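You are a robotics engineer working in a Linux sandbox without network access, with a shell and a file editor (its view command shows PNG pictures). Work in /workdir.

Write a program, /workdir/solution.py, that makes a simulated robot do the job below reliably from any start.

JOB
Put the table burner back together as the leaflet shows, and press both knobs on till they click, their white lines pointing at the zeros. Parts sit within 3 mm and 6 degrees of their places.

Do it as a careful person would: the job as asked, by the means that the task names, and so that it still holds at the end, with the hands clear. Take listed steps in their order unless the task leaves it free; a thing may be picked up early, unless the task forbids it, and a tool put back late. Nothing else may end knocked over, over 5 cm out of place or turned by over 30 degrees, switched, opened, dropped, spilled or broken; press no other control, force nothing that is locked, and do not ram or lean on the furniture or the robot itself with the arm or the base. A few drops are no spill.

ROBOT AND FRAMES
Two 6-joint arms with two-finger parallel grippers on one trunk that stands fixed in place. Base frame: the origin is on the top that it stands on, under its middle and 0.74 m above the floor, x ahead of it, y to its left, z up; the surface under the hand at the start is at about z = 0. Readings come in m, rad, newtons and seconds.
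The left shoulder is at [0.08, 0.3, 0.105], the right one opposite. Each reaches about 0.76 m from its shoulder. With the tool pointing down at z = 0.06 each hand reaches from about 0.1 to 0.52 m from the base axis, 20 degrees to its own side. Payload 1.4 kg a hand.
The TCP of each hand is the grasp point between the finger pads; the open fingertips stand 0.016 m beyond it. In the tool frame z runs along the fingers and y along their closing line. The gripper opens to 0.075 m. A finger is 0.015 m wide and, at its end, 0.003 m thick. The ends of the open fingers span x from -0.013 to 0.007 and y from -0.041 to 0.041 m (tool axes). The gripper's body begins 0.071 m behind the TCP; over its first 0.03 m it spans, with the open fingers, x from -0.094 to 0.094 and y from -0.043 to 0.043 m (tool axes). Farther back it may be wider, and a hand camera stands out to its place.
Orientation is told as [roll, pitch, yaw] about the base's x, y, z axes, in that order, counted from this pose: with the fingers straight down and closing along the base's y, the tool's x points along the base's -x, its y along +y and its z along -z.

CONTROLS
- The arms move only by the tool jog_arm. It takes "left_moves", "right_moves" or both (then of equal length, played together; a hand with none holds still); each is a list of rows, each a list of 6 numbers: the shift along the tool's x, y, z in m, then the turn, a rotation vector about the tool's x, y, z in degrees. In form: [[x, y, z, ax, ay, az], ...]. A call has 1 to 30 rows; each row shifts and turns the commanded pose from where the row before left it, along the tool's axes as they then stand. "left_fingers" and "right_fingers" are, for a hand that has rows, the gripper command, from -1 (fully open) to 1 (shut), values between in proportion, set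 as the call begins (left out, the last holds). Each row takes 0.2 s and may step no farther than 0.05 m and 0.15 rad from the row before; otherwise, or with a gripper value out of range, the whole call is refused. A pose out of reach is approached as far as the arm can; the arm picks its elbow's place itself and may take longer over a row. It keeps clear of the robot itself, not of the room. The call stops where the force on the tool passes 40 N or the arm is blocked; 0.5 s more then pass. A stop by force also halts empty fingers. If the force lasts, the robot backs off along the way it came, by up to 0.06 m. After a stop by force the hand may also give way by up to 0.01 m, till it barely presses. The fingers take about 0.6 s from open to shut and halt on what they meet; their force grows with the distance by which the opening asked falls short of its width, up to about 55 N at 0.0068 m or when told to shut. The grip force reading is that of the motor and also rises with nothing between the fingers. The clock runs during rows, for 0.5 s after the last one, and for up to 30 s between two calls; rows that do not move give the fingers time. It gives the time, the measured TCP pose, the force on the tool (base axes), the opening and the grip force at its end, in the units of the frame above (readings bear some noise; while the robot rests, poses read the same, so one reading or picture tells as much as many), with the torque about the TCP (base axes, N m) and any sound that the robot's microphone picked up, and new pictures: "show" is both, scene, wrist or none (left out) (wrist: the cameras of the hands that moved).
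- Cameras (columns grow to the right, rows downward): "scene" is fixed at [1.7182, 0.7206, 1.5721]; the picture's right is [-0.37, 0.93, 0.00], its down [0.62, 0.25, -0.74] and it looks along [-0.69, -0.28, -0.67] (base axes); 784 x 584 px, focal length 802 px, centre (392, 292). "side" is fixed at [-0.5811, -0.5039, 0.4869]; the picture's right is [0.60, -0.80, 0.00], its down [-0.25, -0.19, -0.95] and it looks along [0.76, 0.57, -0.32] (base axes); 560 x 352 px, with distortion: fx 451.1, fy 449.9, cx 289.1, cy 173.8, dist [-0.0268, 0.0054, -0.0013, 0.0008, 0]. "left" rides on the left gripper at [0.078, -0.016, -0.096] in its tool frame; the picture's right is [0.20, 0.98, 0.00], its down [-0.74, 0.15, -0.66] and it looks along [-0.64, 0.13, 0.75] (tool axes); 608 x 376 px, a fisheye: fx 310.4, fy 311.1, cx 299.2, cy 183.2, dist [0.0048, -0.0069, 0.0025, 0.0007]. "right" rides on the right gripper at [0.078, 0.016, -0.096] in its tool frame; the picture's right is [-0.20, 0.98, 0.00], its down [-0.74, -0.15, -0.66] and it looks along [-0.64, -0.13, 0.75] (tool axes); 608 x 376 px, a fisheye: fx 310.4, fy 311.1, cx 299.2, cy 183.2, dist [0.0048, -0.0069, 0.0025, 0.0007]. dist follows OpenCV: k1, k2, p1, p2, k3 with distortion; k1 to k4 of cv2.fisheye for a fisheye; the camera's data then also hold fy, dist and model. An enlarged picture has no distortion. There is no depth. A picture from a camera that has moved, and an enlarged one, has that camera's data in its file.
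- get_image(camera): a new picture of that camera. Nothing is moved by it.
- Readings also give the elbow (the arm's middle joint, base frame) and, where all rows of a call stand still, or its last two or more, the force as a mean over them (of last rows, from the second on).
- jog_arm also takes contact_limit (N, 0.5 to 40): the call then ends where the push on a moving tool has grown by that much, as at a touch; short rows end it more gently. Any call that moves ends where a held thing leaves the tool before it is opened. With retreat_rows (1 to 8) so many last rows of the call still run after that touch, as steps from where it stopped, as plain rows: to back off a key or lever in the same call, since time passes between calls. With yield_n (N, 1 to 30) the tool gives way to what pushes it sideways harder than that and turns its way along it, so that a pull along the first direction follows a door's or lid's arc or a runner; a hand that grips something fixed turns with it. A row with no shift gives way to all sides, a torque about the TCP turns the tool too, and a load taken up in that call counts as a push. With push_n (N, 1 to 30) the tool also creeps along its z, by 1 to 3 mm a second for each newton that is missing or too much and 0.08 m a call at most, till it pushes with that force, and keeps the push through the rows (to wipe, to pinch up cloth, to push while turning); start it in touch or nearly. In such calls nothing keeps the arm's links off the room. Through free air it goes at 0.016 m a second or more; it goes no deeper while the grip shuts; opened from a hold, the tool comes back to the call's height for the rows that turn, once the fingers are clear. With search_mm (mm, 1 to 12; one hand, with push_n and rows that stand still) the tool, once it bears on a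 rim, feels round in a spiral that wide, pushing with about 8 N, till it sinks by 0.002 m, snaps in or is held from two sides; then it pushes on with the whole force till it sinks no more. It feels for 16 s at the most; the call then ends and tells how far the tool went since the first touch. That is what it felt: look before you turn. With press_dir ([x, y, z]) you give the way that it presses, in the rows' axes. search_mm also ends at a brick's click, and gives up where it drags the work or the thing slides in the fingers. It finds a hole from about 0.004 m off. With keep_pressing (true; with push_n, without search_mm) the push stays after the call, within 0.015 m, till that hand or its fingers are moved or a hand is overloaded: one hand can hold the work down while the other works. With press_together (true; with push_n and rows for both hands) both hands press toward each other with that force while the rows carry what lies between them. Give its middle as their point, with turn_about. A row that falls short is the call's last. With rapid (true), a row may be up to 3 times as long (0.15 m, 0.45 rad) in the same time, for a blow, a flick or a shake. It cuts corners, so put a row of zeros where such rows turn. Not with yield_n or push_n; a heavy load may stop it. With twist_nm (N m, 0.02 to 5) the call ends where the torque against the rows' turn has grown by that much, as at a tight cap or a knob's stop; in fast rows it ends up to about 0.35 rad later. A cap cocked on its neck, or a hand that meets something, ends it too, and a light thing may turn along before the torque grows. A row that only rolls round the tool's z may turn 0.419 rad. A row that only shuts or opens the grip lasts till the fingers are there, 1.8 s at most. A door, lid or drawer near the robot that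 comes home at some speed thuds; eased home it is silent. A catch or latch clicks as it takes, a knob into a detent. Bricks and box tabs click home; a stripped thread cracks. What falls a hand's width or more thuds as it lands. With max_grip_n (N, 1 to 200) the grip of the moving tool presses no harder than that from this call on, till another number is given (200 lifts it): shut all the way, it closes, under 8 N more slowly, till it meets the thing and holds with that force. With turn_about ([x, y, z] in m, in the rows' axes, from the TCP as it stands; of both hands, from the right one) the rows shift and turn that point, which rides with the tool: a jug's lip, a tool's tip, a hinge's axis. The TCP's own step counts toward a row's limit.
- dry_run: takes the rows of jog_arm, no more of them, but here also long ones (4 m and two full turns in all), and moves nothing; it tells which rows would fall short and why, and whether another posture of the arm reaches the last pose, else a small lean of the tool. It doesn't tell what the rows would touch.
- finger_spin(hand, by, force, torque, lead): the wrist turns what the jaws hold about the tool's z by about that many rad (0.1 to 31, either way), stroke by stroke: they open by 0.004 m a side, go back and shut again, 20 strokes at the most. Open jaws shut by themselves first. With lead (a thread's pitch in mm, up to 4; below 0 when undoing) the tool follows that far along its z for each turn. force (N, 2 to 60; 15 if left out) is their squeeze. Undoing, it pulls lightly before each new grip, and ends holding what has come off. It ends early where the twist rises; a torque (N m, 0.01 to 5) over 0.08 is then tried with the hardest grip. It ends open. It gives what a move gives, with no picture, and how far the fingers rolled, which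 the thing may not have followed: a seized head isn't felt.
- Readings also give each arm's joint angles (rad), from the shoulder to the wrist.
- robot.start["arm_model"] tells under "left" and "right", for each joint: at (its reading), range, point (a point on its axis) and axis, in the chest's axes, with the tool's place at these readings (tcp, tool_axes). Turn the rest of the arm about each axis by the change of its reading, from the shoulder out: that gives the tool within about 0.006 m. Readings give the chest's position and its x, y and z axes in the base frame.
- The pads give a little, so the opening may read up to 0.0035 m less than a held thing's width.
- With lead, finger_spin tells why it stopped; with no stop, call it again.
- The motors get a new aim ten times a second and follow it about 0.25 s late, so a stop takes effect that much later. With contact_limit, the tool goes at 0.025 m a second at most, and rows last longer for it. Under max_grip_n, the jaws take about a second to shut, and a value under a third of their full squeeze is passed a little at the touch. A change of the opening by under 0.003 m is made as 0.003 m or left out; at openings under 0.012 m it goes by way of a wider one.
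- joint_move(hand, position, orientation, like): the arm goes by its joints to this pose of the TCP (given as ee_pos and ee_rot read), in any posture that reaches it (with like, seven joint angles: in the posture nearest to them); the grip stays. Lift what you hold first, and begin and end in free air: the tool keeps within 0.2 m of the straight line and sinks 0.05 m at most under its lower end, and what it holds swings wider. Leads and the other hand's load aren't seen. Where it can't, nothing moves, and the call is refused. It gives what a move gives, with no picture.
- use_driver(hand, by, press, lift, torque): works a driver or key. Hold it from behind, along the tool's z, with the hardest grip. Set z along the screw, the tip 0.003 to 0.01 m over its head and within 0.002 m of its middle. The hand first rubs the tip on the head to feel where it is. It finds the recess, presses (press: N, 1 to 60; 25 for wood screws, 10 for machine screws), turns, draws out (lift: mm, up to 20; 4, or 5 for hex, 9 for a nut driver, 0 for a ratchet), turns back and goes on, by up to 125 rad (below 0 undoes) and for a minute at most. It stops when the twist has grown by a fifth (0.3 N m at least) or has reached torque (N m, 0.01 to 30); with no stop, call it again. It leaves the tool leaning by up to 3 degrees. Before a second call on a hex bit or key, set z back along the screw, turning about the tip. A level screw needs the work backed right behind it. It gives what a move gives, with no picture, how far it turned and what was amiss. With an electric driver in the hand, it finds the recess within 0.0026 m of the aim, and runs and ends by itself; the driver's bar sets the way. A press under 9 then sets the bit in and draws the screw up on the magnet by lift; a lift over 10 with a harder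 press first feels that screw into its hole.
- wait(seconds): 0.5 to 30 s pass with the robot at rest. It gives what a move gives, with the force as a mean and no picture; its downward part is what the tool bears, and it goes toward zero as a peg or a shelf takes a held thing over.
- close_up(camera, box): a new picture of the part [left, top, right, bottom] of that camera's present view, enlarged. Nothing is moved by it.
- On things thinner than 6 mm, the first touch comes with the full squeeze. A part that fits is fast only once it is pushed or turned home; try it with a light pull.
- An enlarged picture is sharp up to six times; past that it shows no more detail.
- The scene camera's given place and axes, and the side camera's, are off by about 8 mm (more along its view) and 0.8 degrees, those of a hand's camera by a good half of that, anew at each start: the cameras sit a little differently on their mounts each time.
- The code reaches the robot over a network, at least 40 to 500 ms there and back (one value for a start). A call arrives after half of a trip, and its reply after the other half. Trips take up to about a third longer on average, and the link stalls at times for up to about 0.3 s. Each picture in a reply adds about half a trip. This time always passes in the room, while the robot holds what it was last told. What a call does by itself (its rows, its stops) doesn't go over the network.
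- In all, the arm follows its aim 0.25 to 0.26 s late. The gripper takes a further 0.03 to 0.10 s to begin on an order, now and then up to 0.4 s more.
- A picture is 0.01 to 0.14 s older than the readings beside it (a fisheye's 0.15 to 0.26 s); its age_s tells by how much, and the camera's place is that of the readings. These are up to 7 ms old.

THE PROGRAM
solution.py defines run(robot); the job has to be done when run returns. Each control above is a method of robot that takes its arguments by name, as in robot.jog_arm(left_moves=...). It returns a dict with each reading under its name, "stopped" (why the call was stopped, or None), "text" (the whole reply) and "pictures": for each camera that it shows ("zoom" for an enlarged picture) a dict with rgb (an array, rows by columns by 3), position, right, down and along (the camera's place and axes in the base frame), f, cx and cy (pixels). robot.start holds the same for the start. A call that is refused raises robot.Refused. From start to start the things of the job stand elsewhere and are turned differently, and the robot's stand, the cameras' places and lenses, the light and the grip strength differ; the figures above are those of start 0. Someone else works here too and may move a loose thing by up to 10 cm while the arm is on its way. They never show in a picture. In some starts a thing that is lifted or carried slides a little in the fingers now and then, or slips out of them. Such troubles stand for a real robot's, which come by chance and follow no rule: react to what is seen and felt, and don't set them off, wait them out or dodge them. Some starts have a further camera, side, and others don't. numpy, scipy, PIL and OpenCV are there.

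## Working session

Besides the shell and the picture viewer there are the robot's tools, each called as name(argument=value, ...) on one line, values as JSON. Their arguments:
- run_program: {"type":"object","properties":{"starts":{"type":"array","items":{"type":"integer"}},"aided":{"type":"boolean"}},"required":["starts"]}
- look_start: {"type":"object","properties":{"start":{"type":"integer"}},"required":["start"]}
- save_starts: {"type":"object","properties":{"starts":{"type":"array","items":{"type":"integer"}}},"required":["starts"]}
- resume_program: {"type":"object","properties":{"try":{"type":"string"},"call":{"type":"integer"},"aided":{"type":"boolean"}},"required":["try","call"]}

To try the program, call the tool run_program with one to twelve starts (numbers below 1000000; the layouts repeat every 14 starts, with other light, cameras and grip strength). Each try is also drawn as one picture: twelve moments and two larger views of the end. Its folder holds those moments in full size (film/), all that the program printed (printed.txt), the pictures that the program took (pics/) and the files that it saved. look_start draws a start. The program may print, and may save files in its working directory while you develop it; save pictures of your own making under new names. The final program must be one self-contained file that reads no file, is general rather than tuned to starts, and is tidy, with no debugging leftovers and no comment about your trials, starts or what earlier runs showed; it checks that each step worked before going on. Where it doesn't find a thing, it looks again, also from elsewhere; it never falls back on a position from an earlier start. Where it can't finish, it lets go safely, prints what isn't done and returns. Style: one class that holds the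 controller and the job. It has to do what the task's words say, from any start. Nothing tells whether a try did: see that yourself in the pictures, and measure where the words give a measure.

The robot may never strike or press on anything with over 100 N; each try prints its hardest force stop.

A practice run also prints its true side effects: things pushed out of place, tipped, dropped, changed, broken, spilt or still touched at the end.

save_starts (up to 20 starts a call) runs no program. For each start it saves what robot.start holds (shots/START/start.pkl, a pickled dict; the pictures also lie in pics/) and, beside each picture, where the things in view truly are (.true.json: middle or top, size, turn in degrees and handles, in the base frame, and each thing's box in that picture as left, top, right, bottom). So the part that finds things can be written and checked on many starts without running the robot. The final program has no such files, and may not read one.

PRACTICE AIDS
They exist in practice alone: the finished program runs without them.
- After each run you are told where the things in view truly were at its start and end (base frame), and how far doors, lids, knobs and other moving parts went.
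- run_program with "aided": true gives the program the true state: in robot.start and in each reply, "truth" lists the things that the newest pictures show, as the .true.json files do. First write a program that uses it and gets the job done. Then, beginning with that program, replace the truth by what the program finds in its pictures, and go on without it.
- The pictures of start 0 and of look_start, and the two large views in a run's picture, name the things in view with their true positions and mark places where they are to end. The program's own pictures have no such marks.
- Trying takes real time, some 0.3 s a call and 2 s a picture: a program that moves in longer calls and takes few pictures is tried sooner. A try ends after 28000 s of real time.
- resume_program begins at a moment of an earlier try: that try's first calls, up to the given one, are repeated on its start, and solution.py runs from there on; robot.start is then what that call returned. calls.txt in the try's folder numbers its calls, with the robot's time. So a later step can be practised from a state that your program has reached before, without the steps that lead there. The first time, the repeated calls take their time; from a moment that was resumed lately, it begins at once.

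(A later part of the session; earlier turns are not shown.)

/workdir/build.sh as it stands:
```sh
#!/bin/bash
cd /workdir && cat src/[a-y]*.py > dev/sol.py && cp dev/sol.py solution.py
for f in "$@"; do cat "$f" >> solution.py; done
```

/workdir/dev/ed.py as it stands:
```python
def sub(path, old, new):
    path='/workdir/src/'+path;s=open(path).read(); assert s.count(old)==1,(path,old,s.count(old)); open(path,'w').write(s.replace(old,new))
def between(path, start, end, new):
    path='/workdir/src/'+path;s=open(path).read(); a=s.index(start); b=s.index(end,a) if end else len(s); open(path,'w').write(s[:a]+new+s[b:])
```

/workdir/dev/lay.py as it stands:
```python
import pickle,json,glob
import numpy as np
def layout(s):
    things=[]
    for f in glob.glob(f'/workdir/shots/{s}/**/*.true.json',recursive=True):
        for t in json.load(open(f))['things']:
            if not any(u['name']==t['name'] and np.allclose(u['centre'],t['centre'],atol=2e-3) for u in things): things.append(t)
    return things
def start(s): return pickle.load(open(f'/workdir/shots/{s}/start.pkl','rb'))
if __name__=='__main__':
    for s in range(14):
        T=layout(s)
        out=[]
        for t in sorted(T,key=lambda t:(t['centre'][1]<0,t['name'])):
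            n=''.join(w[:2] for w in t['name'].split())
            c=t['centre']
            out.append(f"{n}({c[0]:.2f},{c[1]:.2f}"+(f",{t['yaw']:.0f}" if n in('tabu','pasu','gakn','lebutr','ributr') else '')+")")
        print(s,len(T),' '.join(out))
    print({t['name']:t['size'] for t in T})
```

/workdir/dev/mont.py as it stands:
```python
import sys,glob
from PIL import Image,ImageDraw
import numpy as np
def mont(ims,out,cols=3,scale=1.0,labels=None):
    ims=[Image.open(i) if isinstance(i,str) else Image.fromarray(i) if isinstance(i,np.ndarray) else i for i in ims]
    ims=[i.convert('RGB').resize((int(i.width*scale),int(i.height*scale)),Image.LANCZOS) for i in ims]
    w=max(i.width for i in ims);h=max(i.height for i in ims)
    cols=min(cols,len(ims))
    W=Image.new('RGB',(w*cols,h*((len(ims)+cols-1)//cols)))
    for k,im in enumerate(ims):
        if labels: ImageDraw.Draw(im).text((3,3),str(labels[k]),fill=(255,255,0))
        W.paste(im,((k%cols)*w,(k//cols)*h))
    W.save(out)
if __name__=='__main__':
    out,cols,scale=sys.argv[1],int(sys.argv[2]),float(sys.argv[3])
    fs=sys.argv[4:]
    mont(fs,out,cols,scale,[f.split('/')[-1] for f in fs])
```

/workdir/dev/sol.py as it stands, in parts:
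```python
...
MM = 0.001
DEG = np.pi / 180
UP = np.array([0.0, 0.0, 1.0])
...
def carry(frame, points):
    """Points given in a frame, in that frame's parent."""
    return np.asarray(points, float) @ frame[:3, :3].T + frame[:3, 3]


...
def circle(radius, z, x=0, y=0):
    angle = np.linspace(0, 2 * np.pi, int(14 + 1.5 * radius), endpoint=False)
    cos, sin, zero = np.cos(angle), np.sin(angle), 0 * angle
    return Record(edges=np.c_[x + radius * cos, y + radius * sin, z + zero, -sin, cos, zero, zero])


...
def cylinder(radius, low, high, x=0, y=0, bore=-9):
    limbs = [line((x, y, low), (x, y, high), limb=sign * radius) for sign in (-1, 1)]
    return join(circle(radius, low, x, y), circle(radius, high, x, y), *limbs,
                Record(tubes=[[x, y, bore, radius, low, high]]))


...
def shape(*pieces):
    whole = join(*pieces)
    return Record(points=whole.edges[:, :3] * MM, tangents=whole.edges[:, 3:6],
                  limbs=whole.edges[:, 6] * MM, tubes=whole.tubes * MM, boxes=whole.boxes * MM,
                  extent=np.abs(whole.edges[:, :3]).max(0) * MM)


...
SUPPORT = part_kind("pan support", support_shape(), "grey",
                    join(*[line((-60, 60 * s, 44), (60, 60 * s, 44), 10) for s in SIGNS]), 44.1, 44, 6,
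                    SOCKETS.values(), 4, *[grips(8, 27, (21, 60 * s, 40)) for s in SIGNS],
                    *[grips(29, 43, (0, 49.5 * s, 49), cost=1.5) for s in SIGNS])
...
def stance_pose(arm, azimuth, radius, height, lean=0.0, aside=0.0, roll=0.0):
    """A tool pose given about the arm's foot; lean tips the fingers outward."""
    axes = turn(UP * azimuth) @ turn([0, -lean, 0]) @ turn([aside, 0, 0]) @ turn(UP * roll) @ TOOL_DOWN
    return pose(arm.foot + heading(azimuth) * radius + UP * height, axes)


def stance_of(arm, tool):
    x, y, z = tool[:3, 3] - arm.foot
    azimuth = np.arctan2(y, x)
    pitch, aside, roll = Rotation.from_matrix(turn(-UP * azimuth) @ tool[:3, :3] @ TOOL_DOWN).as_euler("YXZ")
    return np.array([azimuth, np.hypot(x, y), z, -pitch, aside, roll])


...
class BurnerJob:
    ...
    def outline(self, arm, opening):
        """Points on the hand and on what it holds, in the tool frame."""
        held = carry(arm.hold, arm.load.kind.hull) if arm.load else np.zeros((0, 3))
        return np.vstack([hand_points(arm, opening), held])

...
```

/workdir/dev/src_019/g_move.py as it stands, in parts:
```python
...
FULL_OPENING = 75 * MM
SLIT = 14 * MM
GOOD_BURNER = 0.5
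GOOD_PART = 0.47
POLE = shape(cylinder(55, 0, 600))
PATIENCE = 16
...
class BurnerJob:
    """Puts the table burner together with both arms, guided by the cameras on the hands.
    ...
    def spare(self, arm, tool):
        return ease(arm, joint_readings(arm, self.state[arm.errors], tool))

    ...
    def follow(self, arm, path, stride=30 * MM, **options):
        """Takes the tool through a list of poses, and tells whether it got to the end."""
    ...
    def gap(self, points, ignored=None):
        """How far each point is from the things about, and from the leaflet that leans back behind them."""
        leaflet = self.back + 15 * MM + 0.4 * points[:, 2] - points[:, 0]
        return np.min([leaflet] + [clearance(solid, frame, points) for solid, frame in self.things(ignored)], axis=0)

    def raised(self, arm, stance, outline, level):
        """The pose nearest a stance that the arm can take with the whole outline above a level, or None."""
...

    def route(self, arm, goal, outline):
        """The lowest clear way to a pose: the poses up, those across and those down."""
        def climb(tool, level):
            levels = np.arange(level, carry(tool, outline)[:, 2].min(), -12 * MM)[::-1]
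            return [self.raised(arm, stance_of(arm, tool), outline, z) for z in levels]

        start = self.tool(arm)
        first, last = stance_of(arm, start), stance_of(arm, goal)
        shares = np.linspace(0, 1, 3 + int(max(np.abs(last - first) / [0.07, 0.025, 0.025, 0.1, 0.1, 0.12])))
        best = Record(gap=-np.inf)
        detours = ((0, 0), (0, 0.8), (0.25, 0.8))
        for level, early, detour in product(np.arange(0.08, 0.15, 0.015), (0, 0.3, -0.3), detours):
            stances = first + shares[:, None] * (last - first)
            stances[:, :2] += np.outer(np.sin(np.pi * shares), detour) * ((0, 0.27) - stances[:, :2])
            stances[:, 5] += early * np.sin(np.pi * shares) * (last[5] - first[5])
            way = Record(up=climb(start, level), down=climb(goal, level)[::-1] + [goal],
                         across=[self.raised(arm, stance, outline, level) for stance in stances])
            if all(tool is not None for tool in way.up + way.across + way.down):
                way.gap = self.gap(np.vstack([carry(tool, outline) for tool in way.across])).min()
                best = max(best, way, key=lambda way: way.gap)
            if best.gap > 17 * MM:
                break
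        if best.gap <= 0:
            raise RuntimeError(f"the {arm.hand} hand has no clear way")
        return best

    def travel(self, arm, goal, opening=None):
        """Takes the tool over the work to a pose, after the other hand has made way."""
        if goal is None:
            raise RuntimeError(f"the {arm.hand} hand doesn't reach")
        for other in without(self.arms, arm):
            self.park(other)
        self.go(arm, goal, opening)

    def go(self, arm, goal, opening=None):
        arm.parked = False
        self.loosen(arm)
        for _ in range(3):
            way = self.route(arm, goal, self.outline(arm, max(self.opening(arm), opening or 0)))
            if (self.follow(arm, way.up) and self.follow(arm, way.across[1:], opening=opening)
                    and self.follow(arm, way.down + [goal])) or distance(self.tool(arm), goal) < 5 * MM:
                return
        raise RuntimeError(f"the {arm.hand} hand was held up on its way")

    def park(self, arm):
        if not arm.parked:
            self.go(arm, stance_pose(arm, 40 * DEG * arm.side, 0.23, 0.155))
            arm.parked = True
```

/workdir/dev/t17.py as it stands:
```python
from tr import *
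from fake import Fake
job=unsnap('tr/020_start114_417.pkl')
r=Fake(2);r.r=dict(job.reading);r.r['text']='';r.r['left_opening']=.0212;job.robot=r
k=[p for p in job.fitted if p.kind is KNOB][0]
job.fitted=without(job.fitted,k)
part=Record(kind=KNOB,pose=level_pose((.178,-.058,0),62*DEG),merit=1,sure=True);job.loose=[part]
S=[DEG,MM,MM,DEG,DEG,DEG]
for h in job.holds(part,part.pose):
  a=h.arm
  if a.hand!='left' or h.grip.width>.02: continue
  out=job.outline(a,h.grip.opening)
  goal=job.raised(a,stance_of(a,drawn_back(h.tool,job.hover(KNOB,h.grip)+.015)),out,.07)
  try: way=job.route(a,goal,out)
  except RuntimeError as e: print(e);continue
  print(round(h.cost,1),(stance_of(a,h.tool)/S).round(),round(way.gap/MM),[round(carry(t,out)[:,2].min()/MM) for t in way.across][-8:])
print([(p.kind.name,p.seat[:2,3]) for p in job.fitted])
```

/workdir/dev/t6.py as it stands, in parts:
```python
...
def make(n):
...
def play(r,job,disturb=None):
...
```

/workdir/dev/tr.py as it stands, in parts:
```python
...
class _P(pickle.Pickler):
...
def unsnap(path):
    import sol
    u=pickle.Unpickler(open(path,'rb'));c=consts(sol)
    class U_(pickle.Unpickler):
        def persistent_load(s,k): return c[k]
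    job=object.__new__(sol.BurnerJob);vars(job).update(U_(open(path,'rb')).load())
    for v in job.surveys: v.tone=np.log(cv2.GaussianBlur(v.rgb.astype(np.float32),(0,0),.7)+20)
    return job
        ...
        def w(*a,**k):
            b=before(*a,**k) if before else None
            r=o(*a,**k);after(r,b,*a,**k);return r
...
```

```bash
cd /workdir/dev && export OMP_NUM_THREADS=1 OPENBLAS_NUM_THREADS=1 && cat > e1.py <<'EOF'
from ed import *
between('g_move.py','    def route(','    def travel(','''    def crossings(self, arm, goal, outline):
        """Ways over the work to a pose, ever higher ones; each dips where the arm can't keep its level."""
        def highest(stance, level):
            tool = self.raised(arm, stance, outline, level)
            return highest(stance, level - 15 * MM) if tool is None and level > 0.09 else tool

        first, last = stance_of(arm, self.tool(arm)), stance_of(arm, goal)
        shares = np.linspace(0, 1, 3 + int(max(np.abs(last - first) / [0.07, 0.025, 0.025, 0.1, 0.1, 0.12])))
        detours = ((0, 0), (0, 0.8), (0.25, 0.8))
        for level, early, detour in product(np.arange(0.08, 0.15, 0.015), (0, 0.3, -0.3), detours):
            stances = first + shares[:, None] * (last - first)
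            stances[:, :2] += np.outer(np.sin(np.pi * shares), detour) * ((0, 0.27) - stances[:, :2])
            stances[:, 5] += early * np.sin(np.pi * shares) * (last[5] - first[5])
            tools = [highest(stance, level) for stance in stances]
            if all(tool is not None for tool in tools):
                yield tools

    def route(self, arm, goal, outline):
        """The lowest clear way to a pose: the poses up, those across and those down."""
        def climb(low, high):
            top, bottom = (carry(tool, outline)[:, 2].min() for tool in (high, low))
            tools = [self.raised(arm, stance_of(arm, low), outline, z) for z in np.arange(top, bottom + MM, -12 * MM)]
            return [tool for tool in tools[::-1] if tool is not None]

        best, least = None, np.inf
        for tools in self.crossings(arm, goal, outline):
            swept = zoom([carry(tool, outline) for tool in tools], (2, 1, 1), order=1, mode="nearest")
            gaps = self.gap(swept.reshape(-1, 3)).reshape(len(swept), -1).min(1)
            risk = (np.maximum(17 * MM - gaps, 0) ** 2).sum()
            if risk < least and gaps.min() > np.clip(gaps[[0, -1]].min() - 3 * MM, 2 * MM, 9 * MM):
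                best, least = tools, risk
            if least == 0:
                break
        if best is None:
            raise RuntimeError(f"the {arm.hand} hand has no clear way")
        return Record(up=climb(self.tool(arm), best[0]), across=best[1:], down=climb(goal, best[-1])[::-1] + [goal])

''')
sub('g_move.py','self.follow(arm, way.across[1:], opening=opening)','self.follow(arm, way.across, opening=opening)')
sub('g_move.py','''                return
        raise RuntimeError(f"the {arm.hand} hand was held up on its way")
''','''                return
            self.unbend(arm)
        raise RuntimeError(f"the {arm.hand} hand was held up on its way")

    def unbend(self, arm):
        """Turns the tool a little where it is, if that takes a joint off the end of its range."""
        if self.spare(arm, self.tool(arm)) <= 0:
            stances = stance_of(arm, self.tool(arm)) + 7 * DEG * np.vstack([np.eye(6)[3:], -np.eye(6)[3:]])
            tools = [stance_pose(arm, *stance) for stance in stances]
            self.follow(arm, [max(tools, key=lambda tool: self.spare(arm, tool))])
''')
EOF
PYTHONPATH=. python e1.py && ../build.sh && cat > t18.py <<'EOF'
"""route stats: dense gaps of the routes taken by the offline planner"""
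from t6 import *
S=[DEG,MM,MM,DEG,DEG,DEG]
for n in map(int,sys.argv[1:]):
    t0=time.time();r,job=make(n);o=job.route;log=[];tt=[0]
    def route(arm,goal,out):
        t=time.time();w=o(arm,goal,out);tt[0]=max(tt[0],time.time()-t)
        tools=(w.up[-1:] or [job.tool(arm)])+w.across
        sw=zoom([carry(t,out) for t in tools],(6,1,1),order=1,mode='nearest');g=job.gap(sw.reshape(-1,3)).reshape(len(sw),-1).min(1)
        if g.min()<.0155: log.append(f'{g.min()/MM:.0f}({g[0]/MM:.0f},{g[-1]/MM:.0f})')
        return w
    job.route=route
    out=play(r,job)
    print(n,len(out),[x for x in out if 'FAIL' in x or '>' in x],log,f'rows {r.rows} {time.time()-t0:.0f}s route max {tt[0]:.1f}s',flush=True)
EOF
sed -i 's/for t in way.across\]\[-8:\]/for t in way.across][-12:]/; s/round(way.gap\/MM)/round(min(job.gap(carry(t,out)).min() for t in way.across)\/MM)/' t17.py; python t17.py | head -3
(python t18.py 0 1 2 3 4 5 6 > o1.txt & python t18.py 7 8 9 10 11 12 13 > o2.txt; wait); cat o1.txt o2.txt
```

```text
the left hand has no clear way
2.1 [-72. 376.  27.  -8.  -8.  43.] 17 [125, 125, 125, 125, 125, 125, 125, 125, 125, 125, 125, 125]
[('drip ring', array([-0.08,  0.03])), ('drip ring', array([0.08, 0.03])), ('large burner body', array([-0.08,  0.03])), ('small burner body', array([0.08, 0.03])), ('large flame crown', array([-0.08,  0.03])), ('small flame crown', array([0.08, 0.03])), ('large burner cap', array([-0.08,  0.03])), ('small burner cap', array([0.08, 0.03])), ('pan support', array([-0.08,  0.03])), ('pan support', array([0.08, 0.03])), ('knob', array([ 0.08, -0.08]))]
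0 12 [] [] rows 1007 11s route max 0.9s
1 13 ['knR14:13.6w>(108,-120,0)'] [] rows 1237 14s route max 0.8s
2 12 [] [] rows 1097 11s route max 0.4s
3 13 ['lacrR0:3.4>(203,-59,0)'] [] rows 1126 14s route max 0.7s
4 12 [] [] rows 1143 13s route max 1.0s
5 12 [] [] rows 1036 12s route max 0.6s
6 12 [] [] rows 1125 12s route max 1.0s
7 12 [] [] rows 1110 12s route max 0.8s
8 12 [] [] rows 1123 12s route max 0.5s
9 14 ['laboL0:3.0>(143,95,0)', 'knL0:3.9>(204,59,0)'] [] rows 1262 17s route max 1.1s
10 13 ['lacrR0:3.0>(143,-48,0)'] ['11(48,11)', '11(11,100)'] rows 1184 17s route max 1.0s
11 13 ['knR22:8.1>(107,-132,0)'] ['10(100,12)', '6(7,29)'] rows 1248 17s route max 1.3s
12 13 ['knR0:2.6>(191,-60,0)'] ['15(15,38)'] rows 1159 15s route max 1.1s
13 12 [] [] rows 1069 12s route max 0.6s
```

```bash
cd /workdir/dev && export OMP_NUM_THREADS=1 OPENBLAS_NUM_THREADS=1 && cat > t19.py <<'EOF'
from tr import *
job=unsnap('tr/020_start114_417.pkl');a=job.arms[0];out=job.outline(a,.027)
S=np.array([DEG,MM,MM,DEG,DEG,DEG])
for az in(-56,-60,-64,-68,-72):
  for roll in(44,20,0):
    res=[]
    for level in(.08,.095,.11,.125,.14):
        t=job.raised(a,np.array([az,375,80,0,0,roll])*S,out,level)
        res.append('-' if t is None else f"{stance_of(a,t)[3]/DEG:.0f}/{job.gap(carry(t,out)).min()/MM:.0f}")
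    print(az,roll,res)
EOF
python t19.py
```

```text
-56 44 ['-0/0', '-0/7', '3/22', '6/37', '9/100']
-56 20 ['-0/0', '-0/7', '3/22', '6/38', '9/100']
-56 0 ['-0/0', '-0/7', '3/22', '6/37', '9/100']
-60 44 ['-0/0', '-0/7', '3/22', '6/37', '9/100']
-60 20 ['-0/0', '-0/7', '3/22', '6/37', '9/100']
-60 0 ['-0/0', '-0/7', '3/22', '6/37', '9/100']
-64 44 ['-0/8', '-0/12', '3/24', '6/39', '6/100']
-64 20 ['-0/8', '-0/12', '3/24', '6/39', '9/100']
-64 0 ['-0/10', '-0/14', '3/25', '6/39', '9/100']
-68 44 ['-0/26', '-0/26', '3/23', '6/21', '6/21']
-68 20 ['-0/26', '-0/29', '3/37', '6/45', '9/40']
-68 0 ['-0/29', '-0/31', '3/38', '6/49', '9/100']
-72 44 ['-0/5', '-0/5', '3/2', '6/0', '6/0']
-72 20 ['-0/25', '-0/25', '3/23', '6/21', '9/19']
-72 0 ['-0/46', '-0/48', '3/50', '6/57', '9/100']
```

```bash
cd /workdir/dev && export OMP_NUM_THREADS=1 OPENBLAS_NUM_THREADS=1 && cat > e1.py <<'EOF'
from ed import *
between('g_move.py','        best, least = None, np.inf','            if least == 0','''        best, least = None, np.inf
        for tools in self.crossings(arm, goal, outline):
            swept = zoom([carry(tool, outline) - UP * SAG for tool in tools], (3, 1, 1), order=1, mode="nearest")
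            gaps = self.gap(swept.reshape(-1, 3)).reshape(len(swept), -1).min(1)
            risk = (np.maximum(15 * MM - gaps, 0) ** 2).sum()
            if risk < least and gaps.min() > 0:
                best, least = tools, risk
''')
sub('g_move.py','SLIT = 14 * MM\n','SLIT = 14 * MM\nSAG = 5 * MM\n')
sub('g_move.py','"""The lowest clear way to a pose: the poses up, those across and those down."""','"""The lowest clear way to a pose, or else the least tight one: the poses up, across and down."""')
EOF
PYTHONPATH=. python e1.py && ../build.sh && python t17.py | head -2
(python t18.py 0 1 2 3 4 5 6 > o1.txt & python t18.py 7 8 9 10 11 12 13 > o2.txt; wait); cat o1.txt o2.txt
```

```text
1.5 [-72. 375.  26.  -0.   0.  44.] 2 [110, 110, 110, 110, 110, 110, 110, 110, 110, 110, 110, 110]
2.1 [-72. 376.  27.  -8.  -8.  43.] 17 [125, 125, 125, 125, 125, 125, 125, 125, 125, 125, 125, 125]
0 12 [] [] rows 1017 16s route max 1.7s
1 13 ['knR14:13.6w>(108,-120,0)'] [] rows 1244 20s route max 1.4s
2 12 [] [] rows 1106 16s route max 0.6s
3 13 ['lacrR0:3.4>(203,-59,0)'] [] rows 1133 20s route max 1.2s
4 12 [] [] rows 1162 18s route max 1.6s
5 12 [] [] rows 1050 17s route max 0.9s
6 12 [] [] rows 1137 18s route max 1.7s
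7 12 [] [] rows 1125 17s route max 1.3s
8 12 [] [] rows 1138 16s route max 0.7s
9 14 ['laboL0:3.0>(143,95,0)', 'knL0:3.9>(204,59,0)'] [] rows 1267 24s route max 1.9s
10 13 ['lacrR0:3.0>(143,-48,0)'] ['11(48,11)', '11(11,100)'] rows 1185 22s route max 1.4s
11 13 ['knR22:8.1>(107,-132,0)'] ['7(100,7)', '1(2,38)'] rows 1256 23s route max 2.3s
12 13 ['knR0:2.6>(191,-60,0)'] ['15(15,38)'] rows 1166 21s route max 1.8s
13 12 [] [] rows 1085 17s route max 0.9s
```

```bash
cd /workdir/dev && cat > t20.py <<'EOF'
from rep import *
import lay
ims=[]
for n in (0,3,5,8):
  s=lay.start(n)
  for c in('scene','side'):
    if c not in s['pictures']: continue
    p=s['pictures'][c];R=np.array([p['right'],p['down'],p['along']]);o=np.array(p['position'])
    pr=lambda X:(lambda q:np.c_[p['cx']+p['f']*q[:,0]/q[:,2],p['cy']+p['f']*q[:,1]/q[:,2]])((np.atleast_2d(X)-o)@R.T)
    m=pr([0,0,.15])[0];h=int(p['f']*.25/np.linalg.norm(o));k=300/h/2*1.3
    M=np.array([[k,0,195-k*m[0]],[0,k,195-k*m[1]]]);im=cv2.warpAffine(np.asarray(p['rgb']),M,(390,390),flags=cv2.INTER_CUBIC)
    for z in(0,.1,.2,.3):
        for u,v in pr([(.055*np.cos(a),.055*np.sin(a),z) for a in np.arange(0,6.28,.2)]): cv2.circle(im,(int(k*u+M[0,2]),int(k*v+M[1,2])),1,(255,0,0),-1)
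    ims.append(im)
ims=ims[:6]
cv2.imwrite('o.png',np.vstack([np.hstack(ims[:3]),np.hstack(ims[3:6])])[...,::-1])
EOF
python t20.py
```

```text
(no output)
```

View /workdir/dev/o.png

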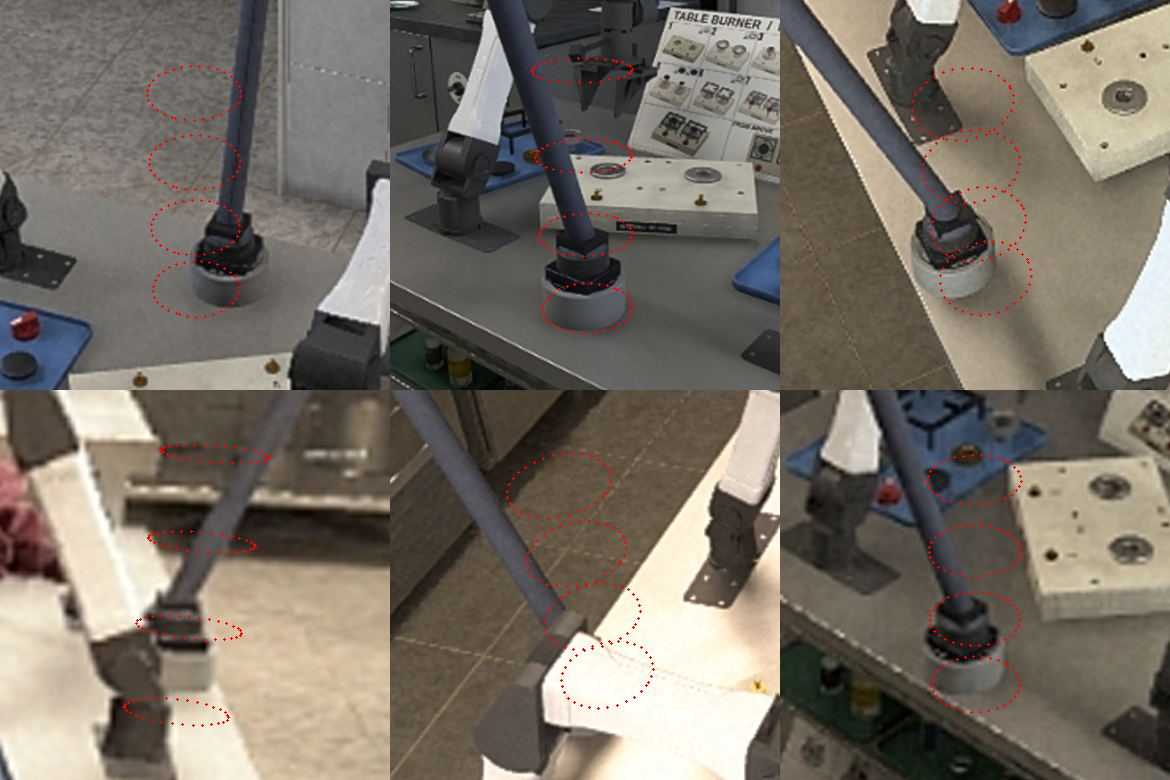

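```bash
cd /workdir/dev && export OMP_NUM_THREADS=1 OPENBLAS_NUM_THREADS=1 && cat > e1.py <<'EOF'
from ed import *
sub('g_move.py','POLE = shape(cylinder(55, 0, 600))','POLE = shape(cylinder(55, 0, 150), cylinder(35, 150, 600))')
EOF
PYTHONPATH=. python e1.py && ../build.sh && python t17.py | head -2
(python t18.py 0 1 2 3 4 5 6 > o1.txt & python t18.py 7 8 9 10 11 12 13 > o2.txt; wait); cat o1.txt o2.txt
cat > w_free.py <<'EOF'

def run(robot):
    start=dict(robot.start)
    start["pictures"]={h:robot.get_image(camera=h)["pictures"][h] for h in("left","right")}
    class R:
        Refused=robot.Refused
        def jog_arm(s,**k):
            r=robot.jog_arm(**k);print(len(k.get("left_moves",[])),r["left_ee_pos"],r["left_joint angles"],r["left_contact_force"],r["stopped"],"reach" in r["text"]);return r
    r=R();r.start=start
    job=BurnerJob(r);job.state[:3]=.303,.062,159*DEG;job.back=.55
    job.fitted=[Record(kind=SUPPORT,seat=s) for s in SUPPORT.seats]
    job.park(job.arms[0])
EOF
cd .. && ./build.sh dev/w_free.py
```

```text
1.5 [-72. 375.  26.  -0.   0.  44.] 19 [125, 125, 125, 125, 125, 125, 125, 125, 125, 125, 125, 125]
2.1 [-72. 376.  27.  -8.  -8.  43.] 27 [125, 125, 125, 125, 125, 125, 125, 125, 125, 125, 125, 125]
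0 12 [] [] rows 1017 15s route max 1.5s
1 13 ['knR14:13.6w>(108,-120,0)'] [] rows 1244 19s route max 1.4s
2 12 [] [] rows 1106 15s route max 0.6s
3 13 ['lacrR0:3.4>(203,-59,0)'] [] rows 1133 19s route max 1.1s
4 12 [] ['15(52,15)', '15(15,41)'] rows 1166 20s route max 1.8s
5 12 [] [] rows 1050 17s route max 0.9s
6 12 [] [] rows 1137 17s route max 1.6s
7 12 [] [] rows 1098 17s route max 1.4s
8 12 [] [] rows 1138 17s route max 0.8s
9 14 ['laboL0:3.0>(143,95,0)', 'knL0:3.9>(204,59,0)'] [] rows 1267 24s route max 1.8s
10 13 ['lacrR0:3.0>(143,-48,0)'] [] rows 1185 19s route max 0.8s
11 13 ['knR22:8.1>(107,-132,0)'] [] rows 1256 22s route max 1.6s
12 13 ['knR0:2.6>(191,-60,0)'] [] rows 1166 19s route max 1.3s
13 12 [] [] rows 1097 16s route max 0.8s
```

resume_program(try="019_start114", call=397, aided=true)

```text
start 114: the program ran to its end; ended at 678 s after 7 calls; force stops 0; side effects: none; picture: runs/025_start114/film.png
truly, at the start (base frame, m): table burner middle [0.303, 0.062, 0.033], turned 159.0 degrees; drip ring middle [0.27, 0.451, 0.011], turned -88.0 degrees; large burner body middle [0.467, 0.333, 0.022], turned -88.0 degrees; large flame crown middle [0.39, -0.225, 0.012], turned -91.0 degrees; large burner cap middle [0.299, 0.326, 0.011], turned -88.0 degrees; pan support middle [0.427, 0.453, 0.031], turned -88.0 degrees; drip ring middle [0.281, -0.351, 0.011], turned -91.0 degrees; small burner body middle [0.475, -0.227, 0.022], turned -91.0 degrees; small flame crown middle [0.382, 0.329, 0.012], turned -88.0 degrees; small burner cap middle [0.307, -0.224, 0.011], turned -91.0 degrees; pan support middle [0.438, -0.348, 0.031], turned -91.0 degrees; gas knob middle [0.231, 0.346, 0.016], turned -53.0 degrees;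 gas knob middle [0.253, -0.252, 0.016], turned 90.0 degrees; right burner tray middle [0.364, -0.3, 0.007], turned -91.0 degrees; left burner tray middle [0.354, 0.403, 0.007], turned -88.0 degrees; burner leaflet middle [0.649, 0.092, 0.133], turned -90.0 degrees
truly, at the end (base frame, m): table burner middle [0.303, 0.062, 0.033], turned 159.0 degrees; drip ring middle [0.22, 0.064, 0.057], turned 144.0 degrees; large burner body middle [0.366, 0.009, 0.052], turned -139.0 degrees; large flame crown middle [0.367, 0.008, 0.073], turned -22.0 degrees; large burner cap middle [0.366, 0.008, 0.082], turned -64.0 degrees; pan support middle [0.222, 0.064, 0.071], turned 159.0 degrees; drip ring middle [0.365, 0.008, 0.057], turned 36.0 degrees; small burner body middle [0.22, 0.064, 0.052], turned 128.0 degrees; small flame crown middle [0.221, 0.064, 0.073], turned -154.0 degrees; small burner cap middle [0.221, 0.064, 0.082], turned 8.0 degrees; pan support middle [0.367, 0.008, 0.071], turned -21.0 degrees; gas knob middle [0.259, 0.165, 0.065], turned 158.0 degrees; gas knob middle [0.178, -0.058, 0.012], turned 62.0 degrees; red staff t-shirt middle [0.188, -0.587, 0.044], its own corners (two of the hem, then the upper outer ends) [[0.179, -0.493, 0.005], [0.207, -0.597, 0.002], [0.058, -0.506, 0.012], [0.247, -0.517, 0.001]], the middle of its top edge [0.155, -0.698, 0.005], 12% lying open; left burner tray middle [0.354, 0.403, 0.007], turned -88.0 degrees; right burner tray middle [0.364, -0.3, 0.007], turned -91.0 degrees
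1 [0.2581, 0.0455, 0.1368] [1.054, 0.461, 0.0, 1.258, 1.557, 1.983, 0.518] [-0.1, 0.7, 0.9] None True
1 [0.2575, 0.0408, 0.1382] [1.065, 0.393, 0.0, 1.332, 1.47, 1.993, 0.548] [1.3, -2.6, 0.7] None False
1 [0.2572, 0.0411, 0.1457] [1.066, 0.393, 0.0, 1.3, 1.499, 1.993, 0.548] [-0.2, 1.4, -1.4] None False
25 [0.2353, 0.4487, 0.1563] [-0.703, 0.007, 0.0, 1.693, 1.435, 1.571, 0.003] [1.4, 0.8, -0.1] None False
2 [0.2357, 0.4479, 0.155] [-0.7, 0.014, 0.0, 1.693, 1.438, 1.571, -0.005] [-0.3, 0.1, 0.4] None False
```

```bash
cd /workdir && ./build.sh && cp -r src dev/src_026 && awk 'length>120' solution.py | wc -l && python -m pyflakes solution.py; tail -4 solution.py
```

```text
0


def run(robot):
    BurnerJob(robot).work()
python3.13: No module named pyflakes
```

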